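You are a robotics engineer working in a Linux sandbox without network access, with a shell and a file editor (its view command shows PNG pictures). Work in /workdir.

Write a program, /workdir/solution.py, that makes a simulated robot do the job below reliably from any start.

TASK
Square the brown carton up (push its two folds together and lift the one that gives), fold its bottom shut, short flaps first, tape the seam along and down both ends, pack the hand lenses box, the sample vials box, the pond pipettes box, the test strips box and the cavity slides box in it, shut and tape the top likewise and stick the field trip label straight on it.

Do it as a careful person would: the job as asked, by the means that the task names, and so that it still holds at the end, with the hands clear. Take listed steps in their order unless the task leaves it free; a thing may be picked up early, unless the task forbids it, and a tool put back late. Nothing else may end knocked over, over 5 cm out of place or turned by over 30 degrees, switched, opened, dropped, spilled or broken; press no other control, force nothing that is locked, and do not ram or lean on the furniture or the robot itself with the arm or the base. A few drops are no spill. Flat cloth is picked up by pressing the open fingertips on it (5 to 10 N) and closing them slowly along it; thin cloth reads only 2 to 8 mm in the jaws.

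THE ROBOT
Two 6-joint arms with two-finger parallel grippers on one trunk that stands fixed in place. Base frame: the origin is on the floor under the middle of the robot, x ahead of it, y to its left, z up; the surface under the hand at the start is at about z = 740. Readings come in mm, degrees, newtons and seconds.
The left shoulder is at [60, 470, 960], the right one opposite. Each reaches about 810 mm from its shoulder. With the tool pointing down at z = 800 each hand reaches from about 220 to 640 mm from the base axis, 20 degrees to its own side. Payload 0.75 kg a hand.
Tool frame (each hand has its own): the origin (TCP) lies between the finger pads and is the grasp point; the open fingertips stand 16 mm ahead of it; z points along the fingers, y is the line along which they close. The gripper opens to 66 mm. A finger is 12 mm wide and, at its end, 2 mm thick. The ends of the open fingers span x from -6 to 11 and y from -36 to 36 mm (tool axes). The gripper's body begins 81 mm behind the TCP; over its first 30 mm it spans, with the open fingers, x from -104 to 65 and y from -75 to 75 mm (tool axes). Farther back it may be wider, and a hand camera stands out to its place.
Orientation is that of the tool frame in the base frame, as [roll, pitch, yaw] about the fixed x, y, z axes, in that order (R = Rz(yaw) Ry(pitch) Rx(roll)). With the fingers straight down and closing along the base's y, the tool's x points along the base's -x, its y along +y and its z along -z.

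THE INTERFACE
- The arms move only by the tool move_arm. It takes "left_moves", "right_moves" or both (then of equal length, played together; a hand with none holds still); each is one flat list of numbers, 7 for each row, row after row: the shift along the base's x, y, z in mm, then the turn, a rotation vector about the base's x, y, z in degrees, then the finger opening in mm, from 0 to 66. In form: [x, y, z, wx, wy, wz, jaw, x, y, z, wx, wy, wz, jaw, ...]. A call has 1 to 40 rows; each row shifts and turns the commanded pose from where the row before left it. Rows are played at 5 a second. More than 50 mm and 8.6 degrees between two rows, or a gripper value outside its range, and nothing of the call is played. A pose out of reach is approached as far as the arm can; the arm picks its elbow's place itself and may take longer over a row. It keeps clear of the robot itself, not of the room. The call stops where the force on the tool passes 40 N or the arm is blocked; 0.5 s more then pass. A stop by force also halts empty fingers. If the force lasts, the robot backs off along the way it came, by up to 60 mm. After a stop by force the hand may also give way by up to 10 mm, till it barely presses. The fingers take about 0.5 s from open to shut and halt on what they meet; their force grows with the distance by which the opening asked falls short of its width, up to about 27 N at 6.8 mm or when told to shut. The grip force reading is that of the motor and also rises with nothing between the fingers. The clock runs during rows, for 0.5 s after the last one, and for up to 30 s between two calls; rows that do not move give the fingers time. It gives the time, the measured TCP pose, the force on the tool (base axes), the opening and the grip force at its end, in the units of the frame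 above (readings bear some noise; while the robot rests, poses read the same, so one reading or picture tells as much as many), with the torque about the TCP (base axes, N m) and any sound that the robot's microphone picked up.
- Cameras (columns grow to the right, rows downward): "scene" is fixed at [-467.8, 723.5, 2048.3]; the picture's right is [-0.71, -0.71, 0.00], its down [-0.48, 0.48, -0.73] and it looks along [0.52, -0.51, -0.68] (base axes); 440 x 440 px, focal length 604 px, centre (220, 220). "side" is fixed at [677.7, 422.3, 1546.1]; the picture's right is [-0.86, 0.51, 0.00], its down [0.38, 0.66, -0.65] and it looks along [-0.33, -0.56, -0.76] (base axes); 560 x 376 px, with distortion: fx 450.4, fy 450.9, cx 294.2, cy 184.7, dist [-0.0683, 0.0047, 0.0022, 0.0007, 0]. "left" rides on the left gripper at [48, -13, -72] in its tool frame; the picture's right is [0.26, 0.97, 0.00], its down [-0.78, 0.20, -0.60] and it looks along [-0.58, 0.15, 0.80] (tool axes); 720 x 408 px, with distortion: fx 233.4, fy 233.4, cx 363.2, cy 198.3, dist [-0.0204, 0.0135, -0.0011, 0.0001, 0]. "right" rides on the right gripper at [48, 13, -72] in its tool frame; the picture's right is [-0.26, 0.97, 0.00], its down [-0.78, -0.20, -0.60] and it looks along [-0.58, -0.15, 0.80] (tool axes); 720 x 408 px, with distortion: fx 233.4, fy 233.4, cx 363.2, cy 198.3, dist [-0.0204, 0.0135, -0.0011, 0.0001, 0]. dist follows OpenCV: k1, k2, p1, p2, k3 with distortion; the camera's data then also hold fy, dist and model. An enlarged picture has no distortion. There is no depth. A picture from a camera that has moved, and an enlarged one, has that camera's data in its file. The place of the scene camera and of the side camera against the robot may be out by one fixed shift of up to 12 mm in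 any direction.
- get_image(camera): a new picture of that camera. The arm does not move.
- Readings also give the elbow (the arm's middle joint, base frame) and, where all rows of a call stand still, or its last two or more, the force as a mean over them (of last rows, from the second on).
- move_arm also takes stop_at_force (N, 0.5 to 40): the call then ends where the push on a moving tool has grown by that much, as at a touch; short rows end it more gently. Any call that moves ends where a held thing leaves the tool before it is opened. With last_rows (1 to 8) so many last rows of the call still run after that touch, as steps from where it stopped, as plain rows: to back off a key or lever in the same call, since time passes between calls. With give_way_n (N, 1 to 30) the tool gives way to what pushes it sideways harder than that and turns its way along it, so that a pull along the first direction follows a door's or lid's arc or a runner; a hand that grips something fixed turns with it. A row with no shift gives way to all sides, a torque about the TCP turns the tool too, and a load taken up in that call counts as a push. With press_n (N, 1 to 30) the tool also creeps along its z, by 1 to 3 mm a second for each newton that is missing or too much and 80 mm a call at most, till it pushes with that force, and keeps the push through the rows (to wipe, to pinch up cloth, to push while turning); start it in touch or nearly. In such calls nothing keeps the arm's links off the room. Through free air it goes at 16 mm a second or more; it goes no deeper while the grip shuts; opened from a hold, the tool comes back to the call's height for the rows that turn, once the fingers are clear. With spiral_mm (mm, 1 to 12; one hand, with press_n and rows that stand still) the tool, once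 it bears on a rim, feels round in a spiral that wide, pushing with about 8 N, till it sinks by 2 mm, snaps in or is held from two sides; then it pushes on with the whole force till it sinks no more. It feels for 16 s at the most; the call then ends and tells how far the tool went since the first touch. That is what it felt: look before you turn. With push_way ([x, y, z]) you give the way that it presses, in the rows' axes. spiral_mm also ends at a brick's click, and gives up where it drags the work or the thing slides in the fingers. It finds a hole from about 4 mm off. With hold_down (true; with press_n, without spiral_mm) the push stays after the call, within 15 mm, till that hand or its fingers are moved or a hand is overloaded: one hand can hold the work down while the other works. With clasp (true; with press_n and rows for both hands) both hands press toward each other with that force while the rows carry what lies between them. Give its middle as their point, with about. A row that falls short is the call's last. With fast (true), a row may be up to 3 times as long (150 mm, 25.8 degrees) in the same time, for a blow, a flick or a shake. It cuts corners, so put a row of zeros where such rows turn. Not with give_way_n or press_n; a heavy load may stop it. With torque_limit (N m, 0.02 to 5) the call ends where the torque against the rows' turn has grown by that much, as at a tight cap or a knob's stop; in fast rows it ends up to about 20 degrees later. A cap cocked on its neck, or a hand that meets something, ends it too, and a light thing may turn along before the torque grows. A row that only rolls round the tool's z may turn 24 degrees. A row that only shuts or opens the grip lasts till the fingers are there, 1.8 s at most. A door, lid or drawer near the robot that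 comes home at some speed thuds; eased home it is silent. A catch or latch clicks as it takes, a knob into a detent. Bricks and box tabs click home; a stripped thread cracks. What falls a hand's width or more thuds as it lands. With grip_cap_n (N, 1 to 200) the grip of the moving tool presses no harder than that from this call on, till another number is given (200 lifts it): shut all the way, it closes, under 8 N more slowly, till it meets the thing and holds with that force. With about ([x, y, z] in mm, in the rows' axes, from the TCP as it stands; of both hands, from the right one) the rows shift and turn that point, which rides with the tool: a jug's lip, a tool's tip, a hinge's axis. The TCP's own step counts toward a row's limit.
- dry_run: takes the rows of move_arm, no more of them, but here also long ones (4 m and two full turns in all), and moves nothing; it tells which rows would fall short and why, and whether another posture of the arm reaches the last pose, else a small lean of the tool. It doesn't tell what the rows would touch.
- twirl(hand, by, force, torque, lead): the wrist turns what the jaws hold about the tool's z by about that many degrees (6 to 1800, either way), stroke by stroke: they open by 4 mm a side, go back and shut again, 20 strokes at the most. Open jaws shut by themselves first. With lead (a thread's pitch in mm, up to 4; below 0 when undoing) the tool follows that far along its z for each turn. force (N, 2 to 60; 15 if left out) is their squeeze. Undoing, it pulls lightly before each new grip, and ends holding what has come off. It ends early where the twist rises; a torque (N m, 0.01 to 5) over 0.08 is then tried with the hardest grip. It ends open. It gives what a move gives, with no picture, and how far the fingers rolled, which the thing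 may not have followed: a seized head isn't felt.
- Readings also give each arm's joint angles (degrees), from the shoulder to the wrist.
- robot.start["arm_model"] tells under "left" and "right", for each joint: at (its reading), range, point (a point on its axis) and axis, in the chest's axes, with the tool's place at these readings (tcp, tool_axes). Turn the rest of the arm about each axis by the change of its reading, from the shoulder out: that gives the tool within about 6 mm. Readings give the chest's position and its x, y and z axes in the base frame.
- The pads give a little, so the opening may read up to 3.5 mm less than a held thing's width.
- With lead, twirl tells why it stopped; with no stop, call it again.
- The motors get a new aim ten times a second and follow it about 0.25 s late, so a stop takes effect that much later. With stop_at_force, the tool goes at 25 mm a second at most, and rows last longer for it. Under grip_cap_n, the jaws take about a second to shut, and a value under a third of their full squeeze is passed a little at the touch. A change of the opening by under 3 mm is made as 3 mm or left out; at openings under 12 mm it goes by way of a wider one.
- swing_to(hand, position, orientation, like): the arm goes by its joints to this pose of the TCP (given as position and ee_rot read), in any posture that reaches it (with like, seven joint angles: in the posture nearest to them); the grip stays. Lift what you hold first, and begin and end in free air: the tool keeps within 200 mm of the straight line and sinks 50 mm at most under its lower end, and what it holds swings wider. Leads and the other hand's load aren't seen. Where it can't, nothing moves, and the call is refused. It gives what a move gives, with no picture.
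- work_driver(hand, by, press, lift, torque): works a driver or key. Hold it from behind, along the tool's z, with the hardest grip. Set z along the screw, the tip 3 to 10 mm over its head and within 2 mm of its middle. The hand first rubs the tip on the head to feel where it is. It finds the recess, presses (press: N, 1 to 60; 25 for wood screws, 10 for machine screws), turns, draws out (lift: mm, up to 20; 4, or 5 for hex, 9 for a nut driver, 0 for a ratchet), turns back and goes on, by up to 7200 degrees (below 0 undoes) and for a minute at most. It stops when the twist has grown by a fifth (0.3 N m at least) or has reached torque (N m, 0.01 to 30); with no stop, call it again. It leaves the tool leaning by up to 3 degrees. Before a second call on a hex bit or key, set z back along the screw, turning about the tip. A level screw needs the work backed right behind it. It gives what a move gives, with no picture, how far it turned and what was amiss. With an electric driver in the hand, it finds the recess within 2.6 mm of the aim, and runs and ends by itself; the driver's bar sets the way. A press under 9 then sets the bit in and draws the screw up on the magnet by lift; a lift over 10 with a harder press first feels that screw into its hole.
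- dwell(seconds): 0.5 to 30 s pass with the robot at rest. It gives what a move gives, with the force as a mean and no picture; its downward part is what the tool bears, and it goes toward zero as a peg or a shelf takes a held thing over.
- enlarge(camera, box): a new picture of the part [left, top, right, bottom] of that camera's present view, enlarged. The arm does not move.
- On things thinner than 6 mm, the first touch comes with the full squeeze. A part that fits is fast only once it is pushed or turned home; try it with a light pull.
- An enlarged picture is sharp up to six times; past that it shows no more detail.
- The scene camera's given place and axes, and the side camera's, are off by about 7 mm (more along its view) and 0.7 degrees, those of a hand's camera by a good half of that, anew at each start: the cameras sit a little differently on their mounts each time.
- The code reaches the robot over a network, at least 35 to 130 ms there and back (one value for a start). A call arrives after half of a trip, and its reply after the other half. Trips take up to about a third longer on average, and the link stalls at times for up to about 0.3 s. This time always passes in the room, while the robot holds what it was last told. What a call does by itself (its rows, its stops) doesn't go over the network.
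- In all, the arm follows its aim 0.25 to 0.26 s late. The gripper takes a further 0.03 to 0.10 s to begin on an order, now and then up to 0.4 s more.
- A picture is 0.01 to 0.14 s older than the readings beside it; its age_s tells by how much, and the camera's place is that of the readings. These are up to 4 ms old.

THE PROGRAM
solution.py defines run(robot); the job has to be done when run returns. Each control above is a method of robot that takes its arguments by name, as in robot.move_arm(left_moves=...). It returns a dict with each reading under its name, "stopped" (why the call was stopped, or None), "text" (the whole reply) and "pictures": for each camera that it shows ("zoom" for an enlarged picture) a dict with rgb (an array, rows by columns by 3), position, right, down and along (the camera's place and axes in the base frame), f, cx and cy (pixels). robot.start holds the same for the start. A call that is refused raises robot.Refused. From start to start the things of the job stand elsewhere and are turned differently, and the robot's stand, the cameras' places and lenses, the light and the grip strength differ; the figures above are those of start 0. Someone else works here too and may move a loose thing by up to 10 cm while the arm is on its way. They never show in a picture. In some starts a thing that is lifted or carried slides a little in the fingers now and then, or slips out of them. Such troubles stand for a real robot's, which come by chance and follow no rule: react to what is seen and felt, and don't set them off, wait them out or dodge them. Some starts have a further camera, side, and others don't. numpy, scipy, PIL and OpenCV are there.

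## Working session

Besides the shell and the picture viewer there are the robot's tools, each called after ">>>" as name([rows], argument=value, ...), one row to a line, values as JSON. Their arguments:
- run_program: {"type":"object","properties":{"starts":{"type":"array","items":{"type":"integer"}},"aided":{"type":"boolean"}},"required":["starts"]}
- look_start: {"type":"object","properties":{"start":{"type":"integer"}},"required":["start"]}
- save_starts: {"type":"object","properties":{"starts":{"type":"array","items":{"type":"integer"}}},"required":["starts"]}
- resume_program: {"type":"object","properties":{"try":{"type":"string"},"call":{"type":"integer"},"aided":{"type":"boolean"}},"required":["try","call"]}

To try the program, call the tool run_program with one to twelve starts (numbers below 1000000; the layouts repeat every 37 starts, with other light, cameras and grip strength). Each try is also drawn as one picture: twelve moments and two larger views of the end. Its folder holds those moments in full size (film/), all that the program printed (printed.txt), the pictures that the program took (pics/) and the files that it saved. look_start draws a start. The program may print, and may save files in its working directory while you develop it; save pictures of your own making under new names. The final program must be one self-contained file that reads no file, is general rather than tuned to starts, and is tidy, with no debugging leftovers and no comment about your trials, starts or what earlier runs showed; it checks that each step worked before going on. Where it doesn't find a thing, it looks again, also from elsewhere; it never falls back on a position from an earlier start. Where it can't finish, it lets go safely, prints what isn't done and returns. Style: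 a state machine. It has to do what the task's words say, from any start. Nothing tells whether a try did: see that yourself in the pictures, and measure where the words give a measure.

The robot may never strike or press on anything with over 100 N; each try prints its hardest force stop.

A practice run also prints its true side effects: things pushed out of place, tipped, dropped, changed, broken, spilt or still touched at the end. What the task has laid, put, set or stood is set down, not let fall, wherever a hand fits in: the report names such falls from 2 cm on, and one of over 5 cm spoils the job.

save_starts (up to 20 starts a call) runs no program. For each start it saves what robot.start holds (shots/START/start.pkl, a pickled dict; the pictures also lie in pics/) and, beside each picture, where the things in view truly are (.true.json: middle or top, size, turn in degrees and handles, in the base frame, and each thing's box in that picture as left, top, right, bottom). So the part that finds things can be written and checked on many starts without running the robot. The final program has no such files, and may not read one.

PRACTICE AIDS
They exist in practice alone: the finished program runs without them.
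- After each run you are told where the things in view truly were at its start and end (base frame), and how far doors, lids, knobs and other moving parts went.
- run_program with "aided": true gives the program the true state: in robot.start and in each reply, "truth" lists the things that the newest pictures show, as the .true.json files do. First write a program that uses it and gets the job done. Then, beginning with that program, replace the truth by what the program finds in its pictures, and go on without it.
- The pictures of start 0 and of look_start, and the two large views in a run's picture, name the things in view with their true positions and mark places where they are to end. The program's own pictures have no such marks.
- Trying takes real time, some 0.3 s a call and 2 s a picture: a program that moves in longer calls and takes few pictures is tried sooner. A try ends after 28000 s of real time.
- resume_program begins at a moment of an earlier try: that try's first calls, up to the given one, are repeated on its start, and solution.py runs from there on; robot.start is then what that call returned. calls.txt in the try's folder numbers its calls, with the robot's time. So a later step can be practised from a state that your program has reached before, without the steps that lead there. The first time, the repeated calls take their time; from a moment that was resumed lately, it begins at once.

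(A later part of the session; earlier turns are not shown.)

```bash
cd /workdir && cat src/job.py
```

```text
class Job:
    """The states of the job; each returns the name of the next one."""

    def __init__(self, rig, eyes):
        self.rig, self.eyes = rig, eyes
        self.carton, self.boxes, self.gun, self.label = None, {}, None, None
        self.load = {hand: np.zeros((0, 3)) for hand in HANDS}
        self.in_hand, self.edge = None, 214.0

    # Moving about

    def things(self, *left_out):
        """The loose and fixed things of the room as obstacles."""
        blocks = FIXTURES + [block(T, -BOXES[name] / 2, BOXES[name] / 2)
                             for name, T in self.boxes.items() if name not in left_out]
        if self.carton and "carton" not in left_out:
            blocks += self.carton.blocks()
        if self.gun is not None and "gun" not in left_out:
            blocks += [block(self.gun, *part) for part in GUN_PARTS]
        if self.label is not None:
            blocks.append(block(self.label, (-62, -50, -80), (62, 96, 2)))
        return blocks

    def go(self, hand, joints, jaw=None, without=()):
        arm, other = self.rig.arms[hand], self.rig.arms["left" if hand == "right" else "right"]
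        blocks = self.things(*without) + arm_blocks(other.hand, other.joints, other.width)
        on_tool = np.vstack([hand_skin(max(arm.width, jaw or 0)), self.load[hand]])
        why = self.rig.sweep(hand, find_way(hand, arm.goal_joints, joints, on_tool, blocks), jaw)
        if why:
            raise Trouble(f"the {hand} arm was held up on its way ({why})")

    def begin(self, hand, poses, jaw=None, without=()):
        """Brings a hand through free air to the first of these poses, in a posture that serves for all of them."""
        joints, spare = best_posture(hand, poses)
        if spare < -2:
            raise Trouble(f"the {hand} arm cannot reach {poses[0][:3, 3].round()}")
        self.go(hand, joints, jaw, without)

    def park(self, *hands):
        for hand in hands:
            self.go(hand, PARKED[hand])

    # The flat carton

    def survey(self):
        self.eyes.calibrate()
        self.park(*HANDS)
        self.carton, self.boxes, self.gun, self.label = self.eyes.everything()
        return "clear_site"

    def clear_site(self):
        self.clear(self.work_zone(150))
        self.park("left")
        return "drag_carton"

    def drag_carton(self):
        """Slides the flat carton to where both hands can get at its folds."""
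        rig, goal = self.rig, self.carton.but(**site("lying", self.edge))
        for _ in range(4):
            distance, turn = gap(self.carton.pose, goal.pose)
            if distance < 18 and turn < 5:
                return "open_carton"
            F, G = self.carton.foot, goal.foot
            swings = max(0, int(np.ceil((5 * turn - distance) / 100)))
            way = [on_flat_carton(shifted(blend(F, G, t), 25 * Y * np.sin(2 * np.pi * swings * t)), force=8)
                   for t in np.linspace(0, 1, 4 * max(swings, 1) + 1)]
            self.begin("right", [on_flat_carton(F, 70)] + way, OPEN)
            rig.move(right=[on_flat_carton(F, 10), way[0]], step=12, hold=1)
            rig.move(right=way[1:], step=10, turn=3, hold=1)
            rig.move(right=[on_flat_carton(G), on_flat_carton(G, 90)])
            self.carton = self.eyes.carton(goal)
        raise Trouble("the flat carton does not follow the hand")

    def open_carton(self):
        rig, F = self.rig, self.carton.foot
        left_end, right_end = -LONG / 2, LONG / 2 + SHORT
        arc = [raised_fold(F, a) for a in (0, 45, 90, 135)]
        self.begin("left", [chisel("left", F, left_end - 14, z) for z in (45, 0)], SHUT)
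        self.begin("right", [chisel("right", F, right_end + 14, 45)] + arc, OPEN)
        rig.move(left=chisel("left", F, left_end - 14, 8), right=chisel("right", F, right_end + 14, 8), step=15)
        rig.move(left=chisel("left", F, left_end - 14, 0, -6 * Z), right=chisel("right", F, right_end + 14, 0, -6 * Z),
                 step=4, hold=1)
        tips = {"left": FINGERTIP, "right": FINGERTIP - Y * OPEN / 2}
        level = {hand: apply(rig.arms[hand].pose, tips[hand])[2] - MAT for hand in HANDS}
        log("level", level)
        FL, FR = shifted(F, Z * (level["left"] + DEV.get("zl", 1.5))), shifted(F, Z * (level["right"] + DEV.get("zr", 4.5)))

        def span():
            return np.linalg.norm(np.subtract(*[apply(rig.arms[hand].pose, tips[hand]) for hand in HANDS]))

        rig.move(left=[chisel("left", FL, left_end - 12, 3), chisel("left", FL, left_end - 6, 0)],
                 right=[raised_fold(FR, 1, off=12), raised_fold(FR, 0, off=6)], step=4, hold=1)
        rig.settle(*HANDS, within=0.6)
        rig.move(left=chisel("left", FL, left_end + 1, 0, X * 6), right=raised_fold(FR, 0, 6, off=-1), step=3, hold=1)
        flat = span()
        rig.move(right=raised_fold(FR, 8, 8, off=-1), step=5)
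        log("span", flat, span())
        rig.move(left=chisel("left", FL, left_end, 0, X * 20), right=raised_fold(FR, 12, 20), step=4, hold=1)
        log("span", span())
        rig.move(right=[raised_fold(FR, a, 20) for a in (20, 28)], step=8, hold=1)
        log("span", span())
        peek(self)
        if not 5 < flat - span() < 20:
            raise Trouble("the fold did not give")
        rig.move(left=[chisel("left", FL, left_end, 0, X * 12)] * 4,
                 right=[raised_fold(FR, a, 14) for a in (40, 55, 70, 84)], step=12)
        rig.move(right=raised_fold(FR, 86, 18, 5), step=6)
        peek(self)
        rig.move(left=[chisel("left", FL, left_end - 20, 5), chisel("left", FL, left_end - 120, 130)])
        rig.move(right=[raised_fold(FR, a, push, 6) for a, push in ((95, 18), (105, 16), (120, 12), (134, 10))], step=12)
        peek(self)
        rig.move(right=[raised_fold(FR, a, off=off) for a, off in ((125, 0), (110, 0), (95, 0), (85, 8), (75, 70))], step=16)
        self.carton = self.eyes.carton(self.carton.but(opening=85, **dict(zip("xy", F[:2, 3]))))
        return "stand_bottom_up"

    def carry_carton(self, end, grip, dips, turn):
        """Clasps the carton by its end walls, turns it about its length and sets it down as `end`."""
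        rig, A, B = self.rig, self.carton.pose, end.pose
        back = B @ pose(rot(X, -turn))
        way = [(A, dips[0]), (shifted(A, 12 * Z), dips[0])]
        for t in np.linspace(0, 1, 2 + abs(turn) // 22):
            C = blend(A, back, t) @ pose(rot(X, turn * t))
            lowest = apply(C @ inverse(A), self.carton.corners())[:, 2].min()
            way.append((shifted(C, Z * (MAT + (48 if turn else 14) - lowest)), dips[0] + (dips[1] - dips[0]) * t))
        way.append((shifted(B, 14 * Z), dips[1]))

        def both(*stops, **how):
            return {hand: [clasp(hand, C, grip, dip, **how) for C, dip in stops] for hand in HANDS}

        for hand in HANDS:
            self.begin(hand, [clasp(hand, shifted(A, 25 * Z), grip, dips[0], off=50)] + both(*way)[hand], OPEN - 10 - abs(grip[1]) * 0.4)
        rig.move(**both(way[0], off=12), hold=1)
        rig.move(**both(way[0], force=12), step=4, hold=1)
        rig.move(**both(*way[1:], force=12), step=16)
        peek(self)
        rig.move(**both((shifted(B, Z), dips[1]), force=12), step=4, hold=1)
        rig.move(**both((shifted(B, Z), dips[1]), off=10), step=5)
        rig.move(**both((shifted(B, 25 * Z), dips[1]), off=55))
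        self.carton = self.eyes.carton(end)

    def stand_bottom_up(self):
        self.carry_carton(self.carton.but(opening=90, **site("bottom up", self.edge)), (0, 40, -1), (0, -12), -90)
        return "brace_carton"

    def brace_carton(self):
        """Creases one short flap inward, where it keeps the walls square."""
        rig, B = self.rig, self.carton.rim
        self.begin("right", [on_flap_top(B, 0, 120)] + [on_flap_top(B, a) for a in (0, 55)], OPEN)
        rig.move(right=on_flap_top(B, 0), step=16, hold=1)
        rig.grip("right", SHUT)
        goal = self.carton.but(**site("bottom up", self.edge)).rim @ pose(None, -X * LONG / 2) @ pose(rot(Z, -6)) @ pose(None, X * LONG / 2)
        rig.move(right=[on_flap_top(blend(B, goal, a / 55), a) for a in (10, 20, 30, 40, 48, 55, 55)], step=12, hold=1)
        B = goal
        peek(self)
        rig.move(right=[on_flap_top(B, a) for a in (45, 35, 26)], step=12, hold=1)
        rig.grip("right", 24)
        rig.move(right=on_flap_top(B, 26, 120))
        self.carton = self.eyes.carton(self.carton.but(bottom=(0, 0, 0, 26)))
        return "fold_short_flaps"

    def turn_upright(self):
        self.park(*HANDS)
        self.clear(self.work_zone())
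        self.carton = self.eyes.carton(self.carton)
        self.carry_carton(self.carton.but(**site("upright", self.edge)), (14, 0, -1), (-12, 12), 180)
        return "splay_flaps"

    def splay_flaps(self):
        """Bends the top flaps outward, two at a time, so that the hand fits between them."""
        rig = self.rig
        for sides, farthest in ((("left", "right"), (56, 70)), (("near", "far"), (80, 92))):
            B = self.carton.rim

            def both(angles, lift=0.0, force=0.0):
                return {hand: [in_flap(B, side, min(a, most), force * (a > 0), lift) for a in angles]
                        for hand, side, most in zip(HANDS, sides, farthest)}

            arc = np.linspace(-28, max(farthest), 11)
            for hand in HANDS:
                self.begin(hand, both([-28], 60)[hand] + both(arc)[hand], SHUT)
            rig.move(**both(arc, force=3), step=12, hold=2)
            peek(self)
            rig.move(**both([60, 45, 30]), step=15)
            rig.move(**both([20], 70))
            rest = -0.6 * (np.array(farthest) - 12)
            self.carton.flaps["top"][[3, 1] if "left" in sides else [2, 0]] = rest
            self.carton = self.eyes.carton(self.carton)
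        return "pack_boxes"

    # The boxes

    def work_zone(self, beyond=63):
        x = site("bottom up", self.edge)["x"]
        return block(np.eye(4), (x - 90, -300, TABLE - 20), (x + beyond, 135, TABLE + 60))

    def plan_carry(self, hand, name, T, places, packing=False):
        """A grip that serves on the box at T and at one of the places, or None."""
        others, fingers = self.things(name), hand_skin(OPEN)

        def free(tool, room):
            return (best_posture(hand, [shifted(tool, 60 * Z), tool])[1] > 3
                    and all(clearance(apply(shifted(tool, z * Z), fingers), others) > room for z in (0, 20, 40, 60)))

        for grab, held in box_grips(BOXES[name], packing):
            if free(T @ grab, 3):
                for place in places:
                    if (place @ held)[0, 0] < 0 if packing else free(place @ held, 6):
                        return grab, held, place
        return None

    def take_box(self, hand, name, grab, held):
        rig, size = self.rig, BOXES[name]
        pick = self.boxes[name] @ grab
        self.begin(hand, [shifted(pick, 60 * Z), pick], OPEN)
        self.boxes[name] = self.eyes.box(name, self.boxes[name], hand)
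        pick = self.boxes[name] @ grab
        rig.move(**{hand: shifted(pick, 22 * Z)}, step=20)
        rig.settle(hand, tries=1, within=2.0)
        rig.move(**{hand: pick}, step=10, hold=1)
        width = rig.grip(hand, SHUT, rows=6, grip_cap_n=BOX_GRIP_N)
        if abs(width - size[1]) > 5:
            raise Trouble(f"the {name} box is not in the jaws")
        rig.move(**{hand: [shifted(pick, 12 * Z), shifted(self.boxes.pop(name) @ held, 60 * Z)]}, step=15)
        self.load[hand] = apply(inverse(held), skin(-size / 2, size / 2))

    def set_box(self, hand, name, put, over):
        rig = self.rig
        self.begin(hand, [shifted(put, over * Z), put])
        rig.move(**{hand: shifted(put, 40 * Z)}, step=20, hold=1)
        rig.settle(hand, tries=1, within=1.5)
        rig.move(**{hand: put}, step=8, hold=1)
        log("   put", name, rig.arms[hand].pose[:3, 3] - put[:3, 3])
        rig.grip(hand, min(BOXES[name][1] + 8, OPEN), grip_cap_n=FULL_GRIP_N)
        rig.move(**{hand: [shifted(put, 25 * Z), shifted(put, over * Z)]}, step=20)
        self.load[hand] = np.zeros((0, 3))

    def shift_box(self, name, places):
        for hand, other in (HANDS, HANDS[::-1]):
            plan = self.plan_carry(hand, name, self.boxes[name], places)
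            if plan:
                grab, held, place = plan
                if hand == "right":
                    self.park(other)
                self.take_box(hand, name, grab, held)
                self.set_box(hand, name, place @ held, 60.0)
                self.boxes[name] = place
                return
        raise Trouble(f"no hand can take the {name} box")

    def clear(self, zone, but=None):
        """Moves the boxes that lie in a zone to free places on the left."""
        for name in [name for name in self.boxes if name != but]:
            size = BOXES[name]
            if clearance(apply(self.boxes[name], skin(-size / 2, size / 2)), [zone]) < 0:
                spots = [vec(x, y, TABLE + size[2] / 2) for y in range(190, 431, 40) for x in np.arange(self.edge + 65, 541, 40)]
                places = [pose(rot(Z, bearing("left", at)), at) for at in spots]
                points, others = skin(-size / 2 + (0, 0, size[2]), size / 2), self.things(name)[1:]
                self.shift_box(name, [T for T in places if clearance(apply(T, points), others) > 35])

    def pack_boxes(self):
        name = next((name for name in BOXES if name in self.boxes), None)
        if name is None:
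            self.park(*HANDS)
            return "fold_short_flaps"
        places = [packed(self.carton.rim, name) @ pose(rot(Z, turn)) for turn in (0, 180)]
        if not self.plan_carry("right", name, self.boxes[name], places, packing=True):
            relay = vec(max(self.edge + 42, 270), 70, TABLE + BOXES[name][2] / 2)
            self.clear(block(pose(None, relay), (-58, -70, -30), (58, 70, 30)), but=name)
            spots = [pose(rot(Z, yaw), relay + (x, y, 0)) for x, y in ((0, 0), (0, -8), (0, 10), (-10, 0)) for yaw in (85, 110, 60)]
            spots = [T for T in spots if self.plan_carry("right", name, T, places, packing=True)]
            self.shift_box(name, [T @ pose(rot(Z, turn)) for T in spots for turn in (0, 180)])
        plan = self.plan_carry("right", name, self.boxes[name], places, packing=True)
        if not plan:
            raise Trouble(f"the right hand cannot take the {name} box")
        grab, held, place = plan
        self.park("left")
        self.take_box("right", name, grab, held)
        self.set_box("right", name, place @ held, 125.0)
        self.carton = self.eyes.carton(self.carton)
        return "pack_boxes"

    # Shutting the upper end

    @property
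    def end(self):
        return "top" if self.carton.stance == "upright" else "bottom"

    def long_flaps(self):
        """The angles of the near and the far long flap at the upper end."""
        return self.carton.flaps[self.end][[2, 0] if self.end == "top" else [0, 2]]

    def fold_short_flaps(self):
        rig, B = self.rig, self.carton.rim
        left, right = self.carton.flaps[self.end][[3, 1]]
        w, shares = np.interp(self.long_flaps()[1], [-45, 0], [33, 19]), np.linspace(0, 1, 10)
        lefts = [on_left_flap(B, a, force=np.interp(a - left, [0, 20], [0, 5])) for a in left + shares * (93 - left)]
        rights = [on_right_flap(B, a, w, force=np.interp(a - right, [0, 20], [0, 4.5])) for a in right + shares * (93 - right)]
        above = shifted(on_right_flap(B, right, w, 14), 50 * Z)
        self.begin("left", [on_left_flap(B, left, 45)] + lefts, 30.0)
        self.begin("right", [above] + rights + [wedge(B, OPEN / 2, -36, w=w)], OPEN)
        rig.move(left=on_left_flap(B, left, 6), right=on_right_flap(B, right, w, 6), step=15, hold=1)
        rig.settle(*HANDS)
        rig.move(left=lefts[:5], right=rights[:5], step=9, hold=1)
        peek(self)
        rig.move(left=lefts[5:], right=rights[5:], step=9, hold=1)
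        self.carton = self.eyes.carton(self.carton.but(**{self.end: self.carton.flaps[self.end] * (1, 0, 1, 0) + (0, 100, 0, 100)}))
        B = self.carton.rim
        rig.move(right=[wedge(B, u, z, -5 * Z, w) for u, z in ((42, -16), (31, -24), (31, -35))], step=5, hold=1)
        log("tip", apply(inverse(B) @ rig.right.pose, FINGERTIP))
        self.carton = self.eyes.carton(self.carton)
        B = self.carton.rim
        rig.move(right=wedge(B, OPEN / 2, -31, -4 * Z, w), step=4, hold=1)
        rig.move(left=[on_left_flap(B, 85, 10), shifted(on_left_flap(B, 60, 50), 40 * Z)], step=15)
        self.carton = self.eyes.carton(self.carton)
        return "fold_long_flaps"

    def pinch_long_flap(self, hand, angle):
        B = self.carton.rim
        self.begin(hand, [on_long_flap(hand, B, angle, 150, 65)] + [on_long_flap(hand, B, a) for a in (angle, 30, 78)], 44.0)
        self.rig.move(**{hand: [on_long_flap(hand, B, angle, 125), on_long_flap(hand, B, angle)]}, step=20, hold=1)
        self.rig.settle(hand, tries=1, within=1.5)
        width = self.rig.grip(hand, SHUT, grip_cap_n=FULL_GRIP_N)
        log("   pinch", hand, width)

    def fold_long_flaps(self):
        rig, B = self.rig, self.carton.rim
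        near, far = self.long_flaps()
        w, empty = np.interp(far, [-45, 0], [36, 24]), self.end == "bottom"
        if empty:
            self.pinch_long_flap("left", near)
            arc = [on_long_flap("left", B, a) for a in np.linspace(near, 78, 8)[1:]]
        else:
            arc = [on_near_flap(B, a, force=np.interp(a - near, [0, 20], [0, 4.5])) for a in np.linspace(near, 90, 11)]
            self.begin("left", [shifted(on_near_flap(B, near, 22), 60 * Z)] + arc, SHUT)
            rig.move(left=on_near_flap(B, near, 14), step=20)
        rig.move(right=wedge(B, OPEN / 2, -29, -4 * Z, w, 12), step=4, turn=2)
        rig.move(left=arc, step=8, hold=1)
        peek(self)
        rig.move(right=wedge(B, OPEN / 2, -20, w=w), jaw={"right": 54}, step=3)
        rig.move(right=wedge(B, OPEN / 2, 100, w=w))
        self.carton = self.eyes.carton(self.carton)
        B, far = self.carton.rim, self.long_flaps()[1]
        self.pinch_long_flap("right", far)
        rig.move(right=[on_long_flap("right", B, a) for a in np.linspace(far, 78, 11)[1:]], step=10, hold=1)
        peek(self)
        if empty:
            rig.move(left=[on_long_flap("left", B, a) for a in (68, 58, 48)], step=10)
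            rig.grip("left", 24)
            rig.move(left=[on_long_flap("left", B, 48, 130), shifted(on_long_flap("left", B, 48, 150), 40 * Z)], step=20)
        else:
            rig.move(left=shifted(rig.left.pose, 70 * Z), step=15)
        self.carton = self.carton.but(**{self.end: (45, 88, 45, 88)})
        peek(self)
        self.begin("left", [holding_down(B, 12, z) for z in (75, 0)], SHUT)
        rig.move(left=holding_down(B, 12, 12, -4 * Z), step=10)
        peek(self)
        rig.grip("right", 10)
        rig.move(right=on_long_flap("right", B, 78, 150), step=10)
        rig.move(left=holding_down(B, 12, 0, -12 * Z), right=shifted(on_long_flap("right", B, 78, 170), 90 * Z), step=20, hold=1)
        self.carton = self.eyes.carton(self.carton.but(**{self.end: (90, 90, 90, 90)}))
        return "fetch_gun"

    # The tape

    def fetch_gun(self):
        rig, G = self.rig, self.gun
        low = lifting_gun(G, 0)
        self.begin("right", [shifted(low, 110 * Z), low, lifting_gun(G, 60)], 45.0)
        rig.move(right=[shifted(low, 40 * Z), shifted(low, 2 * Z)], step=20, hold=1)
        if abs(rig.grip("right", SHUT) - 21.6) > 3:
            raise Trouble("the gun's handle is not in the jaws")
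        high = shifted(lifting_gun(G, 60), 110 * Z)
        rig.move(right=[lifting_gun(G, a) for a in (10, 20, 30, 40, 50, 60)] + [high], step=20)
        self.gun_home, self.gun = G, None
        pinch = apply(high, PINCH) - 60 * G[:3, 0]

        def tilted(angle):
            return placed(rot(G[:3, 1], -angle) @ high[:3, :3], PINCH, pinch)

        for tilt in (32, 38, 44, 50):
            rig.move(right=tilted(tilt), turn=3, hold=3)
            self.in_hand = self.eyes.gun_in_hand()
            if swing_of(self.in_hand) > 11:
                break
        rig.move(right=tilted(swing_of(self.in_hand)), turn=3)
        self.load["right"] = apply(self.in_hand, GUN_SKIN)
        return "tape_seam"

    def tape_seam(self):
        rig, B = self.rig, self.carton.rim
        end, top = LONG / 2 + CARD + ROLLER_RADIUS, CARD / 2 + ROLLER_RADIUS

        def gun(u, z, rake, push=0.0, way=0.0):
            """The roller at (u, z), pushing toward the right turned down by `way` degrees."""
            return carrying_gun(gun_on_seam(B, u, z, rake), self.in_hand, B[:3, :3] @ rot(Y, way) @ X * push)

        def roll(*stops, step=8):
            rig.move(right=[gun(*stop) for stop in stops], step=step, turn=4, hold=1)
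            log(stops[-1], end=""); self.eyes.gun_in_hand(B)

        P = DEV.get("push", 3.7)

        aside = 25 * B[:3, 1]
        rig.move(right=[shifted(gun(190, 55, 62), aside), shifted(gun(0, 70, 55), aside), shifted(gun(-90, 60, 55), aside),
                        gun(-end - 25, 25, 64), gun(-end - 22, -20, 78)], step=24, turn=4, hold=1)
        self.in_hand = self.eyes.gun_in_hand(B)
        roll((-end - 8, -46, 83), step=10)
        if self.end == "bottom":
            rig.move(left=holding_down(B, 12, 0, vec(-2, 0, -19)))
        roll((-end, -46, 83, 6), step=3)
        roll((-end, -22, 81, 6), (-end, -4, 78, 6))
        low = np.clip(-4 - apply(inverse(B) @ rig.right.pose @ self.in_hand, GUN_ROLLER)[2], -3, 8)
        log("low", low)
        roll((-118, 5 + low, 77, 5, 15), (-113, 9 + low, 77, 4, 30), (-108, 13 + low, 76, P, 40), (-102, top + low, 76, P, 55),
             (-92, top + low / 2, 75, 5, 70), (-86, top, 75, 6, 85), step=4)
        peek(self)
        rig.move(left=[holding_down(B, 12, 0, -3 * Z), holding_down(B, 12, 20), holding_down(B, -48, 25), holding_down(B, -48, 0, -12 * Z)], step=12, hold=1)
        roll((-40, top, 58, 6, 90), (30, top, 36, 6, 90), (90, top, 14, 6, 90), step=12)
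        B = self.eyes.carton(self.carton).rim
        roll((104, top, 12, 3.5, 90), (118, 9, 12, 2.5, 90), (127, 0, 12), (127, -20, 12), step=4)
        B = shifted(B, -6 * B[:3, 1])
        roll((end, -26, 14, 4.5, 180), step=3)
        roll((end, -36, 18, 4.5, 180), (end, -50, 25, 4.5, 180))
        roll((end, -52, 45, 4.5, 180), (end, -54, 54, 4.5, 180), (end + 2, -54, 62, 4.5, 180))
        roll((end + 30, -50, 60), (end + 60, 20, 70), step=15)
        rig.move(left=[holding_down(B, -48, 0, -3 * Z), holding_down(B, -48, 60)])
        peek(self, 330)
        return "put_gun_back"

    def put_gun_back(self):
        rig, G = self.rig, self.gun_home

        def lowering(angle, lift=0.0):
            T = lifting_gun(G, angle)
            tilt = rot(G[:3, 1], -angle * 0.5)
            return placed(tilt @ T[:3, :3], PINCH, apply(T, PINCH) + Z * lift)

        self.begin("right", [lowering(62, 70), lowering(62), lowering(0)])
        self.eyes.gun_in_hand()
        rig.move(right=[lowering(a, 4) for a in (62, 50, 40, 30, 20, 10, 0)], step=16, hold=1)
        rig.grip("right", 45)
        rig.move(right=lowering(0, 110))
        self.gun, self.load["right"] = G, np.zeros((0, 3))

        return "turn_upright" if self.end == "bottom" else "stick_label"

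    def run(self, state="survey"):
        while state:
            mark(self, state)
            state = getattr(self, state)()
```

```bash
cd /workdir && cat src/sight.py src/dev.py src/dev2.py tools/mk.sh tools/lib.py tools/fake.py tools/last.sh tools/ends.sh
```

```text
# Hue and its leeway (degrees), and the least saturation, in the plane of log(red / green) and log(green / blue).
PAINTS = {"card": (58, 34, 0.21), "tape": (66, 16, 0.72), "red": (3, 24, 0.45), "mat": (-132, 40, 0.13),
          "hand lenses": (150, 30, 0.27), "sample vials": (84, 13, 0.42), "pond pipettes": (54, 17, 0.55),
          "test strips": (-62, 32, 0.25), "cavity slides": (-128, 26, 0.42)}
TABLE_TINT = vec(-0.06, 0.08)
EDGES = np.array([s for s in itertools.product((-1, 0, 1), repeat=3) if s.count(0) == 1], float)


def ramp(values, low, high):
    return np.clip((values - low) / (high - low), 0, 1).astype(np.float32)


def tint_of(rgb):
    return -np.diff(np.log(rgb + np.float32(8)), axis=-1)


def colour_cast(views):
    """A camera's cast, from how it shows the bare table."""
    spots = np.array([(x, y, TABLE) for x in range(290, 700, 15) for y in range(-660, 420, 15)])
    seen = np.vstack([sample(view.rgb, pixels[view.sees(pixels)]) for view in views for pixels in [view.project(spots)]])
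    tints = tint_of(seen[(seen.min(1) > 105) & (seen.max(1) < 245)]) - TABLE_TINT
    tints = tints[np.linalg.norm(tints, axis=1) < 0.25]
    return np.median(tints, axis=0) if len(tints) > 50 else np.zeros(2)


def paint(view, name):
    """How much each pixel has the colour of this name, from 0 to 1."""
    if name not in view.paints:
        smooth = cv2.GaussianBlur(view.rgb.astype(np.float32), (0, 0), 0.7)
        a, b = np.moveaxis(tint_of(smooth) - view.cast, -1, 0)
        strength, light = np.hypot(a, b), smooth.max(-1)
        if name == "robot":
            found = ramp(strength, 0.22, 0.14) * ramp(light, 125, 95) * (1 - paint(view, "mat") * ramp(light, 50, 70))
        elif name == "white":
            found = ramp(np.hypot(a - 0.01, b - 0.01), 0.11, 0.04) * ramp(light, 120, 160)
        elif name == "dark":
            found = ramp(light, 150, 110) * ramp(strength, 0.4, 0.3)
        else:
            hue, leeway, least = PAINTS[name]
            off = np.abs(wrap(np.degrees(np.arctan2(b, a)) - hue))
            found = ramp(off, leeway * 1.25, leeway * 0.75) * ramp(strength, least * 0.75, least * 1.25)
        view.paints[name] = found
    return view.paints[name]


def moved(blocks, T):
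    return [(into @ inverse(T), half) for into, half in blocks]


def first_hit(eye, points, blocks):
    """How far along each ray from the eye through a point it meets a block: 1 at the point, infinite if never."""
    if not blocks:
        return np.full(len(points), np.inf)
    into, half = map(np.array, zip(*blocks))
    start = (into[:, :3, :3] @ eye + into[:, :3, 3])[..., None]
    way = into[:, :3, :3] @ (points - eye).T + 1e-9
    a, b = (-half[..., None] - start) / way, (half[..., None] - start) / way
    enter, leave = np.minimum(a, b).max(1), np.maximum(a, b).min(1)
    return np.where((enter < leave) & (enter > 0), enter, np.inf).min(0)


def outline(view, own, hiding, spacing):
    """Points on the outline that blocks have in a view: their block, their place in it and in the room, and the way out."""
    into, half = map(np.array, zip(*own))
    eye = into[:, :3, :3] @ view.eye + into[:, :3, 3]
    part, edge = np.nonzero((EDGES * eye[:, None] > half[:, None]).sum(2) == 1)
    along = 1 - np.abs(EDGES[edge])
    counts = np.round(2 * (half[part] * along).sum(1) / spacing).astype(int)
    shares = np.concatenate([(np.arange(n) + 0.5) / max(n, 1) * 2 - 1 for n in counts] + [[]])
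    part, edge, along = (np.repeat(a, counts, axis=0) for a in (part, edge, along))
    local = (EDGES[edge] + along * shares[:, None]) * half[part]
    out = np.cross(along, local - eye[part])
    out *= (np.sign((out * local).sum(1)) / np.linalg.norm(out, axis=1))[:, None]
    points = np.einsum("nji,nj->ni", into[part, :3, :3], local - into[part, :3, 3])
    out = np.einsum("nji,nj->ni", into[part, :3, :3], out)
    keep = view.sees(view.project(points), 4) & (first_hit(view.eye, points - out, hiding) > 0.995)
    for beyond in (1.0, 5.0):
        keep &= np.isinf(first_hit(view.eye, points + beyond * out, own))
    return part[keep], local[keep], points[keep], out[keep]


def find_edges(view, name, points, out, reach):
    """How far out from each point the paint ends, whether it does, and whether the robot is in the way."""
    grain = np.median(np.linalg.norm(points - view.eye, axis=1)) / view.f
    step = max(reach / 24, 0.5 * grain, 0.25)
    wide = int(np.ceil(max(3.5, 2.5 * grain) / step))
    steps = (np.arange(-wide - int(reach / step), wide + int(reach / step)) + 0.5) * step
    pixels = view.project(points[:, None] + steps[:, None] * out[:, None])

    def means(values):
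        sums = np.pad(np.cumsum(values, axis=1), ((0, 0), (1, 0)))
        runs = (sums[:, wide:] - sums[:, :-wide]) / wide
        return runs[:, :-wide], runs[:, wide:]

    inside, outside = means(sample(paint(view, name), pixels))
    blind = ~view.sees(pixels) | (name != "white" and sample(paint(view, "robot"), pixels) > 0.5)
    covered = np.maximum(*means(blind)) > 0.45
    offsets = steps[wide - 1:len(steps) - wide] + step / 2
    drop = (inside - outside) * ~covered
    rows, best = np.arange(len(points)), (drop * (1 - 0.4 * (offsets / reach) ** 2)).argmax(1)
    found = (drop[rows, best] > 0.45) & (best > 0) & (best < len(offsets) - 1)
    return offsets[best], found, ~found & covered[:, len(offsets) // 2], grain


class Fit:
    """The numbers with which a shape's outlines best meet those in the pictures.

    shape(numbers) lists the parts, each as the name of a paint, its blocks and the blocks that may hide them.
    """

    def __init__(self, views, shape, guess, spread, reach=20.0, spacing=7.0):
        self.views, self.shape, self.spacing = views, shape, spacing
        self.guess, self.spread = np.array(guess, float), np.array(spread, float)
        self.numbers = self.guess.copy()
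        while reach > 4:
            self.improve(reach)
            reach *= 0.62
        self.improve(4.0)
        self.improve(3.5)

    def improve(self, reach):
        size, parts = len(self.numbers), self.shape(self.numbers)
        nudged = [self.shape(self.numbers + d) for d in np.eye(size) * 0.05]
        rows, misses, noise, looked = [np.zeros((0, size + 2 * len(self.views)))], [[]], [[]], 0
        for k, (name, own, hiding) in enumerate(parts):
            frames = np.linalg.inv([[into for into, _ in other[k][1]] for other in nudged])
            for j, view in enumerate(self.views):
                part, local, points, out = outline(view, own, hiding, self.spacing)
                if len(points) < 3:
                    continue
                offsets, found, covered, grain = find_edges(view, name, points, out, reach)
                after = np.einsum("knij,nj->kni", frames[:, part, :3, :3], local) + frames[:, part, :3, 3]
                row = np.zeros((len(points), rows[0].shape[1]))
                row[:, :size] = ((after - points) * out).sum(2).T / 0.05
                row[:, size + 2 * j:size + 2 * j + 2] = out @ view.place[:3, :2] * view.doubt
                rows.append(row[found])
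                misses.append(offsets[found])
                noise.append(np.full(found.sum(), np.hypot(1.5, 1.5 * grain)))
                looked += np.sum(~covered)
        J, misses, noise = np.vstack(rows), np.concatenate(misses), np.concatenate(noise)
        prior = np.concatenate([self.spread, np.ones(2 * len(self.views))]) ** -2.0
        pull = np.pad(self.guess - self.numbers, (0, 2 * len(self.views))) * prior
        change = np.zeros(len(prior))
        for scale in np.geomspace(reach, max(reach / 6, 1.0), 5):
            weights = 1 / (1 + ((misses - J @ change) / scale) ** 2) ** 2 / noise ** 2
            normal = J.T @ (J * weights[:, None]) + np.diag(prior)
            change = np.linalg.solve(normal, J.T @ (misses * weights) + pull)
        self.numbers = self.numbers + change[:size]
        self.doubts = np.sqrt(np.diag(np.linalg.inv(normal)))[:size]
        self.hits = int(np.sum(np.abs(misses - J @ change) < 2.2))
        self.share = self.hits / max(looked, 1)


def cover(views, name, points, hiding=()):
    """How much of this paint the views show at each point, and how many of them see the point."""
    total, weight = np.zeros(len(points)), np.zeros(len(points))
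    for view in views:
        pixels = view.project(points)
        seen = view.sees(pixels) & (first_hit(view.eye, points, hiding) > 0.99)
        sight = seen * ramp(view.f / np.linalg.norm(points - view.eye, axis=1), 0.15, 0.6)
        if name != "dark":
            sight = sight * (1 - sample(paint(view, "robot"), pixels))
        total, weight = total + sight * sample(paint(view, name), pixels), weight + sight
    return total / np.maximum(weight, 1e-6), weight


def search(views, parts, yaws, low, high, cell=5.0, taken=()):
    """The level place between two corners where flat patches of paint best show; with it, how well they do.

    Each part is a paint, a height, the blocks that have the paint, and how much it counts.
    """
    xs, ys = (np.arange(a, b, cell) for a, b in zip(low, high))
    floor = np.stack(np.meshgrid(xs, ys, indexing="ij"), -1).reshape(-1, 2)
    radius = max(np.linalg.norm(into[:2, 3]) + np.linalg.norm(half[:2]) for part in parts for into, half in part[2]) + 15
    near = np.arange(-int(radius / cell), int(radius / cell) + 1) * cell
    patch = np.stack(np.meshgrid(near, near, [0.0], indexing="ij"), -1).reshape(-1, 3)
    scores = np.zeros((len(yaws), len(xs), len(ys)))
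    for name, height, blocks, counts in parts:
        points = np.column_stack([floor, np.full(len(floor), height)])
        share, weight = cover(views, name, points)
        shown = share * weight / (weight + 0.3) * (distances(points, taken) > 0 if taken else 1)
        for score, yaw in zip(scores, yaws):
            away = distances(patch @ rot(Z, yaw), blocks).reshape(len(near), -1)
            inside, ring = away <= 0, (away > 3) & (away < 15)
            kernel = inside / inside.sum() - 0.5 * ring / ring.sum()
            score += counts * cv2.filter2D(shown.reshape(len(xs), -1), -1, kernel, borderType=cv2.BORDER_CONSTANT)
    k, i, j = np.unravel_index(scores.argmax(), scores.shape)
    return vec(xs[i], ys[j], yaws[k]), scores.max()


import os,pickle,time,json,sys
np.set_printoptions(precision=1,suppress=True,linewidth=220)
LOG=open('log.txt','w',buffering=1)
def log(*a,**k): print(*a,file=LOG,**k)
def things(r):
    t=r['truth']
    if isinstance(t,dict): t=t['things']
    return {x['name'].replace('brown carton ',''):x for x in t}
class DevRig(Rig):
    quiet=False
    def __init__(s,robot):
        robot.start.setdefault('pictures',{}); super().__init__(robot); s.sizes.update(left=(720,408),right=(720,408),scene=(440,440),side=(560,376)); s.n=0; s.truth=things(robot.start) if robot.start.get('truth') else {}
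        s.cams={c:View(p) for c,p in robot.start.get('pictures',{}).items() if c in('scene','side')}; s.jlog=[]
    def call(s,name,**k):
        s.n+=1; r=super().call(name,**k); s.reply=r
        if r.get('truth'): s.truth.update(things(r)); s.fresh=things(r)
        if name in('move_arm','swing_to'):
            hs=[h for h in HANDS if h+'_moves' in k or k.get('hand')==h]
            extra=[f'{a}={v}' for a,v in r.items() if not a.startswith(('left_','right_','chest','text','time_s','pictures','stopped','truth')) and 'joints allow' not in a and 'stops so far' not in a]
            for h in hs: s.jlog.append((h,s.arms[h].sent.copy(),s.arms[h].read_joints.copy(),s.arms[h].force.copy(),np.array(r[h+'_torque']))); pickle.dump(s.jlog,open('jlog.pkl','wb'))
            if not s.quiet or r['stopped'] or extra: log(s.n,'t%.0f'%r['time_s'],*[f"{h[0]} p{a.pose[:3,3]} e{a.pose[:3,3]-a.goal[:3,3]} F{a.force.round()} w{a.width}" for h in hs for a in [s.arms[h]]],r['stopped'] or '',*extra)
            if r['stopped'] and 'stop_at_force' not in k and not DEV.get('goon'): raise Trouble('dev: stopped')
        return r
    def look(s,hand,box=None):
        v=super().look(hand,box); v.n=s.n; v.truth=dict(getattr(s,'fresh',{})); v.cam=hand
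        d=dict(v.__dict__); pickle.dump(d,open(f'pics/v{s.n:04d}.pkl','wb')); os.makedirs('show',exist_ok=True); cv2.imwrite(f'show/{s.n:04d}_{hand}.png',v.rgb[...,::-1]); return v
    def zoom(s,cam,P,size):
        c=s.cams[cam]; u,v=c.project(P); h=size/2*c.f/np.linalg.norm(np.array(P)-c.eye)
        return s.look(cam,[max(0,u-h),max(0,v-h),min(c.width,u+h),min(c.height,v+h)])
    def view(s,P,size=450,cams=('scene','side')):
        T={}
        for c in cams:
            if c in s.cams: s.zoom(c,P,size); T.update(getattr(s,'fresh',{}))
        s.state(T)
    def state(s,t):
        ab=lambda k:''.join(w[0].upper() if w!='bottom' else 'b' for w in k.split()[:2]).replace('T','t').replace('W','w')
        log('   TRUTH',{k:(t[k]['centre'],t[k].get('yaw'),t[k].get('tilt')) for k in ('brown carton','red tape gun') if k in t},' '.join(f"{ab(k)}={v['now']:.0f}" for k,v in sorted(t.items()) if 'now' in v))
    def save(s,/,**extra):
        pickle.dump(dict(arms={h:dict(a.__dict__) for h,a in s.arms.items()},n=s.n,cams={c:dict(v.__dict__) for c,v in s.cams.items()},truth=s.truth,extra=extra),open(f'state_{s.n}.pkl','wb')); log('SAVED',s.n)
    def load(s,run,n):
        d=pickle.load(open(f'/workdir/runs/{run}/state_{n}.pkl','rb')); s.n=d['n']; s.truth=d['truth']
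        for h in HANDS:
            s.arms[h].__dict__.update(d['arms'][h])
            if 'told' not in d['arms'][h]: s.arms[h].told=forward(h,s.arms[h].sent)[0]
        s.cams={c:asview(v) for c,v in d['cams'].items()}
        return d['extra']
def asview(d):
    v=View.__new__(View); v.__dict__.update(cast=np.zeros(2),doubt=.8 if d.get("hand") else 1.5); v.__dict__.update(d); v.paints={}; return v
def up(h,T): return postures(h,T)[0]


def closeup(g,h,P,size):
    v=g.look(h); u,w=v.project(P); r=max(size/2*v.f/np.linalg.norm(np.array(P)-v.eye),20)
    return g.look(h,[max(0,u-r*1.5),max(0,w-r),min(v.width,u+r*1.5),min(v.height,w+r)])
def camat(h,eye,yaw,dip,roll=0):
    T=aimed((0,0,0),yaw,dip,roll); return shifted(T,np.array(eye)-T[:3,:3]@vec(48,13*SIDE[h],-72))
def held(R,point,at): return pose(R,np.asarray(at,float)-R@np.asarray(point,float))
SURVEY={'right':[[-18,-9,112,-1,82,-8],[1,2,95,-4,85,-59],[35,-1,111,-37,36,-90],[50,10,95,-45,80,-45],[44,-21,140,-5,26,8],[37,-15,110,-2,81,27],[47,26,63,3,100,18],[47,29,64,0,87,107],[33,14,97,37,71,70],[10,7,101,50,81,85]],
'left':[[61,41,41,0,86,1],[47,35,52,4,96,57],[50,-2,98,-3,80,41],[70,5,105,-45,70,-8],[54,6,102,-19,44,-85],[19,2,96,-9,79,-110],[29,3,90,-3,91,-31],[21,10,98,51,100,2],[41,10,99,23,67,-32],[35,28,64,30,100,-11]]}
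def sweep2(g,ends):
    starts={h:g.arms[h].goal_joints for h in ends}; n=1
    for h,q in ends.items():
        P=[forward(h,p)[0] for p in np.linspace(starts[h],q,13)]
        n=max(n,12*(np.array([gap(a,b) for a,b in zip(P,P[1:])])/(38,6.5)).max(),np.abs(q-starts[h]).max()/9)
    g.drive({h:list(np.linspace(starts[h],q,int(np.ceil(n))+1)[1:]) for h,q in ends.items()},1)
class TrueEyes:
    def __init__(s,rig): s.rig=rig
    def calibrate(s):
        g=s.rig; views=[]
        if 'loaded' in DEV: return
        for k in range(10):
            sweep2(g,{h:vec(*SURVEY[h][k]) for h in HANDS}); views+=[g.look(h) for h in HANDS]
        r=calibrate(g,views); log('cal',len(r),np.median(r),(r<1).mean()); os.system('rm -rf show')
    def see(s,P,size=500,show=True):
        g=s.rig; T={}
        for c in g.cams:
            if show and (c=='side' or 'side' not in g.cams): g.zoom(c,P,size)
            else: g.call('enlarge',camera=c,box=[0,0,g.cams[c].width,g.cams[c].height])
            T.update(g.fresh)
        return T
    def everything(s):
        s.see(vec(400,-100,750),900); T=s.rig.truth; P=lambda t:pose(rot(Z,t['yaw']),t['centre'])
        return s.carton(Carton('lying',350,-200,-90,2)),{k:P(T[k+' box']) for k in BOXES},P(T['red tape gun']),P(T['field trip label'])
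    def carton(s,guess):
        T=s.see(guess.pose[:3,3]); s.rig.state(T)
        from scipy.optimize import least_squares
        fl={e:[T.get(f'{k} {e} flap',{}).get('now',a) for k,a in zip(SIDES,guess.flaps[e])] for e in ('bottom','top')}
        op=[T[k+' wall']['now'] if k!='back' else 180-T[k+' wall']['now'] for k in SIDES[1:] if k+' wall' in T]
        c=guess.but(opening=np.mean(op) if op else guess.opening,**fl)
        def miss(p):
            r=[]
            for k,(W,lo,hi) in c.but(x=p[0],y=p[1],yaw=p[2]).panels().items():
                n='brown carton' if k=='front' else k+' wall' if isinstance(k,str) else f'{k[0]} {k[1]} flap'
                if n in T: r.append(apply(W,(np.array(lo)+hi)/2)-T[n]['centre'])
            return np.ravel(r)
        f=least_squares(miss,[c.x,c.y,c.yaw]); c=c.but(x=f.x[0],y=f.x[1],yaw=f.x[2])
        log('   CARTON',c.stance,f.x,'open %.1f'%c.opening,'res',np.abs(f.fun.reshape(-1,3)).max(0),'dz %.1f'%-f.fun[2::3].mean())
        if np.abs(f.fun).max()>25: raise Trouble('dev: carton not as expected')
        return c
    def box(s,name,guess,hand):
        g=s.rig; g.look(hand); t=g.fresh.get(name+' box')
        if not t: log('box unseen',name); return guess
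        if np.linalg.norm(guess[:3,3]-t['centre'])>8: log('   box',name,t['centre'],t['yaw'],t.get('tilt'),'was',guess[:3,3])
        return pose(rot(Z,yaw_of(guess)+wrap(t['yaw']-yaw_of(guess),180)),t['centre'])
    def gun_in_hand(s,B=None):
        g=s.rig
        for c in list(g.cams)[::-1]:
            try: g.zoom(c,apply(g.right.pose,(20,0,110)),330)
            except Exception as e: continue
            if 'red tape gun' in g.fresh: break
        else: log('gun unseen'); return gun_in_hand(9)
        t=g.fresh['red tape gun']
        if DEV.get('gunpics'): g.fresh={}; v=g.look('right'); v.truth={'red tape gun':t}; pickle.dump(dict(v.__dict__),open(f'pics/gun{g.n:04d}.pkl','wb'))
        I=inverse(g.right.pose); c=apply(I,t['centre']); h=apply(I,t['handles'][0]); d=c-h
        sw=np.degrees(np.arctan2(d[0],d[2])); p=np.degrees(np.arcsin(d[1]/np.linalg.norm(d)))-10.4
        H=pose(gun_in_hand(sw,p)[:3,:3],c); r=apply(g.right.pose@H,GUN_ROLLER)
        log('   gun pivot',apply(H,GUN_GRIP+(0,0,-12)),'swing %.1f pitch %.1f w %.1f'%(sw,p,g.right.width),'roller',r if B is None else apply(inverse(B),r),'carton',g.fresh.get('brown carton',{}).get('centre'))
        return H@pose(None,GUN_GRIP)@pose(rot(Z,-p))@pose(None,-GUN_GRIP)
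DEV={}
def peek(job,size=450):
    if DEV.get('peek',1): job.rig.state(job.eyes.see(job.carton.pose[:3,3]+30*Z,size))
def inspect(job):
    g=job.rig; B=job.carton.rim
    job.begin('right',[B@placed(aimed(180,42),(48,13,-72),(270,0,40))],OPEN)
    v=g.look('right'); u,w=v.project(apply(B,(109,0,-15))); log(u,w)
    if v.sees(vec(u,w)): g.look('right',[u-130,w-90,u+130,w+90])
class Stop(BaseException): pass
def mark(job,state):
    log('==',state,job.rig.n,'t%.0f'%getattr(job.rig,'reply',{}).get('time_s',0))
    if job.rig.n!=DEV.get('loaded'): job.rig.save(state=state,job={k:v for k,v in job.__dict__.items() if k not in('rig','eyes','carton')},carton=job.carton and dict(job.carton.__dict__))
    if state==DEV.get('stop') and job.rig.n!=DEV.get('loaded') or not hasattr(job,state): raise Stop
def start(robot,run=None,n=None,state=None,quiet=True,eyes=None,**dev):
    DEV.update(dev); g=DevRig(robot); g.quiet=quiet; job=Job(g,(eyes or TrueEyes)(g))
    if run:
        e=g.load(run,n); DEV['loaded']=n; job.__dict__.update(e.get('job',{})); state=state or e.get('state')
        if e.get('carton'): job.carton=Carton.__new__(Carton); job.carton.__dict__.update(e['carton'])
    return job,state or 'survey'
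def play(job,state):
    try: job.run(state)
    except Stop: pass
    except Trouble as t: log('TROUBLE',t); peek(job)
#!/bin/bash
# build dev solution.py: mk.sh 'python args for start()'  or  mk.sh exp/X.py
cd /workdir; cat src/head.py src/kin.py src/rig.py src/view.py src/room.py src/model.py src/moves.py src/dev.py src/job.py src/dev2.py > solution.py
if [ -f "$1" ]; then cat "$1" >> solution.py; else printf 'def run(robot):\n    play(*start(robot,%s))\n' "$1" >> solution.py; fi
python3 -c "import ast;ast.parse(open('solution.py').read())"
import os,glob
_c=os.getcwd(); os.chdir('/tmp')
for _f in ['head','kin','rig','view','room','model','moves','sight','dev']: exec(compile(open(f'/workdir/src/{_f}.py').read(),f'/workdir/src/{_f}.py','exec'))
os.chdir(_c)
def views(run): return [asview(pickle.load(open(f,'rb'))) for f in sorted(glob.glob(f'/workdir/runs/{run}/pics/v*.pkl'))]
def survey(run,n=36):
    d=pickle.load(open(f'/workdir/runs/{run}/state_{n}.pkl','rb')); V=[v for v in views(run) if v.n<=n and v.hand]
    for v in V: v.correct(d['arms'][v.hand]['offsets'],d['arms'][v.hand]['mount'])
    for h in HANDS:
        c=colour_cast([v for v in V if v.hand==h])
        for v in V:
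            if v.hand==h: v.cast=c
    return V,d
COL={'card':(170,120,60),'tape':(255,200,120),'red':(255,0,0),'mat':(60,120,160),'hand lenses':(0,220,0),'sample vials':(255,255,0),'pond pipettes':(255,110,0),'test strips':(190,0,255),'cavity slides':(0,0,255),'robot':(0,0,0),'white':(255,255,255)}
def classes(v):
    im=np.full(v.rgb.shape,150.)
    for k in ('card','mat','white','robot','pond pipettes','tape','red','hand lenses','sample vials','test strips','cavity slides'):
        a=paint(v,k)[...,None]; im=im*(1-a)+a*COL[k]
    return im.astype('uint8')
def overlay(v,parts,reach=4,spacing=7,crop=True,size=400):
    k=2; im=cv2.resize(v.rgb,None,fx=k,fy=k,interpolation=cv2.INTER_CUBIC); allp=[]
    for name,own,hid in parts:
        _,_,P,out=outline(v,own,hid,spacing)
        if len(P)<3: continue
        off,found,cov,g=find_edges(v,name,P,out,reach); px=(v.project(P)+.5)*k-.5; allp.append(px)
        for p,o,f,c in zip(px,off,found,cov): cv2.circle(im,(int(round(p[0])),int(round(p[1]))),2,(0,255,255) if f and abs(o)<2.2 else (255,255,0) if f else (90,90,255) if c else (255,0,255),-1)
    if not allp: return None
    if crop:
        a=np.vstack(allp); c=(a.min(0)+a.max(0))/2; r=int(np.ptp(a,axis=0).max()/2+30)
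        im=cv2.resize(cv2.getRectSubPix(im,(2*r,2*r),tuple(map(float,c))),(size,size),interpolation=cv2.INTER_AREA)
    return im
def sheet(ims,cols,out='/workdir/tmp/a.png'):
    ims=[i for i in ims if i is not None]
    while len(ims)%cols: ims.append(ims[0]*0)
    cv2.imwrite(out,np.vstack([np.hstack(ims[i:i+cols]) for i in range(0,len(ims),cols)])[...,::-1])
# offline dry run of the job with perfect tracking: fake.py START [state]
import sys,os,pickle,json,glob
sys.path.insert(0,'/workdir/tools'); from lay import truth
os.chdir('/tmp')
for _f in ['head','kin','rig','view','room','model','moves','dev','job','dev2']: exec(compile(open(f'/workdir/src/{_f}.py').read(),f'/workdir/src/{_f}.py','exec'))
log=print; GIVE=GIVE*0; FRICTION=FRICTION*0
class Fake:
    def __init__(s):
        s.q={h:PARKED[h].copy() for h in HANDS}; s.T={h:forward(h,s.q[h])[0] for h in HANDS}; s.jaw={h:66 for h in HANDS}; s.t=0; s.start=s.reply(); s.reset()
    def reset(s): s.m={h:(99,999) for h in HANDS}
    def reply(s):
        r={'stopped':None,'time_s':s.t,'pictures':{}}
        for h in HANDS:
            q=s.q[h]+sag(h,s.q[h]); T=forward(h,q)[0]
            r.update({h+'_ee_rot':Rotation.from_matrix(T[:3,:3]).as_euler('xyz',degrees=True),h+'_position':T[:3,3],h+'_joint angles':np.insert(q,2,0),h+'_force':np.zeros(3),h+'_grip_width':max(s.jaw[h],getattr(s,'w',21.6)),h+'_gripper_force':0})
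        return r
    def move_arm(s,**k):
        for h in HANDS:
            R=np.reshape(k.get(h+'_moves',[]),(-1,7))
            for r in R:
                assert np.linalg.norm(r[:3])<=50 and np.linalg.norm(r[3:6])<=8.6,r
                s.T[h]=pose(from_rotvec(r[3:6])@s.T[h][:3,:3],s.T[h][:3,3]+r[:3]); s.q[h]=nearest_posture(h,s.T[h],s.q[h]); s.jaw[h]=r[6]
                s.m[h]=np.minimum(s.m[h],(joint_margin(s.q[h]),clearance(apply(s.T[h],HAND_SKIN),JOB.things('carton'))))
        s.t+=.2*max(len(k.get(h+'_moves',[]))/7 for h in HANDS)+.6
        return s.reply()
class FakeEyes:
    def calibrate(s): pass
    def everything(s):
        T=truth(START); P=lambda t:pose(rot(Z,t['yaw']),t['centre']); c=T['brown carton']; p=apply(P(c),(70,0,0))
        return Carton('lying',*p[:2],c['yaw'],2),{k:P(T[k+' box']) for k in BOXES if k+' box' in T},pose(rot(Z,10),(439,-519 if START==8 else -580,769)),P(T['field trip label'])
    def carton(s,g): return g
    def box(s,name,g,hand): ROB.w=BOXES[name][1]; return g
    def gun_in_hand(s,*a): return gun_in_hand(9)
    def __getattr__(s,n): return lambda g=None,*a,**k:g
def peek(*a): pass
inspect=peek
def mark(job,state):
    print('   ',{h:np.round(m) for h,m in ROB.m.items()},'t%.0f'%ROB.t); ROB.reset(); print('==',state)
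    ROB.w=21.6
    if not hasattr(job,state): raise Stop
if __name__=='__main__':
    START=int(sys.argv[1]); ROB=Fake(); JOB=Job(Rig(ROB),FakeEyes()); DEV['fake']=1
    try: JOB.run()
    except Stop: pass
#!/bin/bash
# show log + montage of the latest run: last.sh cols scale [pattern]
cd /workdir; d=${RUN:+runs/$RUN}; d=${d:-$(ls -d runs/* | sort -V | tail -1)}; echo $d; cat $d/log.txt | sed 's/np.float64//g; s/gun pivot \[[^]]*\]//; s/brown carton/C/g; s/red tape gun/G/' | grep -v ^SAVED | cut -c1-260; grep -A40 Traceback $d/printed.txt | tail -5
python3 tools/mont.py tmp/a.png ${1:-4} ${2:-0.7} $(ls $d/show/*.png | grep -E "${3:-.}")
#!/bin/bash
# last lines of the logs of the latest N runs: ends.sh N lines [grep pattern]
cd /workdir; for d in $(ls -d runs/* | sort -V | tail -$1); do echo "#### $d"; grep -v ^SAVED $d/log.txt | grep -E "${3:-.}" | sed 's/np.float64//g; s/gun pivot \[[^]]*\]//; s/brown carton/C/g; s/red tape gun/G/' | tail -${2:-6} | cut -c1-230; grep -A40 Traceback $d/printed.txt | tail -4; done
```

```bash
cd /workdir && sed -i 's#src/moves.py src/dev.py#src/moves.py src/sight.py src/dev.py#' tools/mk.sh && sed -i "s/'moves','dev','job'/'moves','sight','dev','job'/" tools/fake.py && cat exp/g1.py && tools/mk.sh "'089_start8',423,gunpics=1,goon=1,quiet=False"
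```

```text
def run(robot):
    job,_=start(robot,'087_start8',501); g=job.rig
    job.park('left'); job.carton=job.eyes.carton(job.carton); B=job.carton.rim
    for h in HANDS:
        s=SIDE[h]
        job.begin(h,[B@pose(rot(Z,90-90*s))@placed(aimed(180,48),(48,13*s,-72),(260,0,50))],OPEN)
        v=g.look(h); u,w=v.project(apply(B,(109*s,0,-30))); log(u,w)
        g.look(h,[u-150,w-85,u+150,w+85])
```

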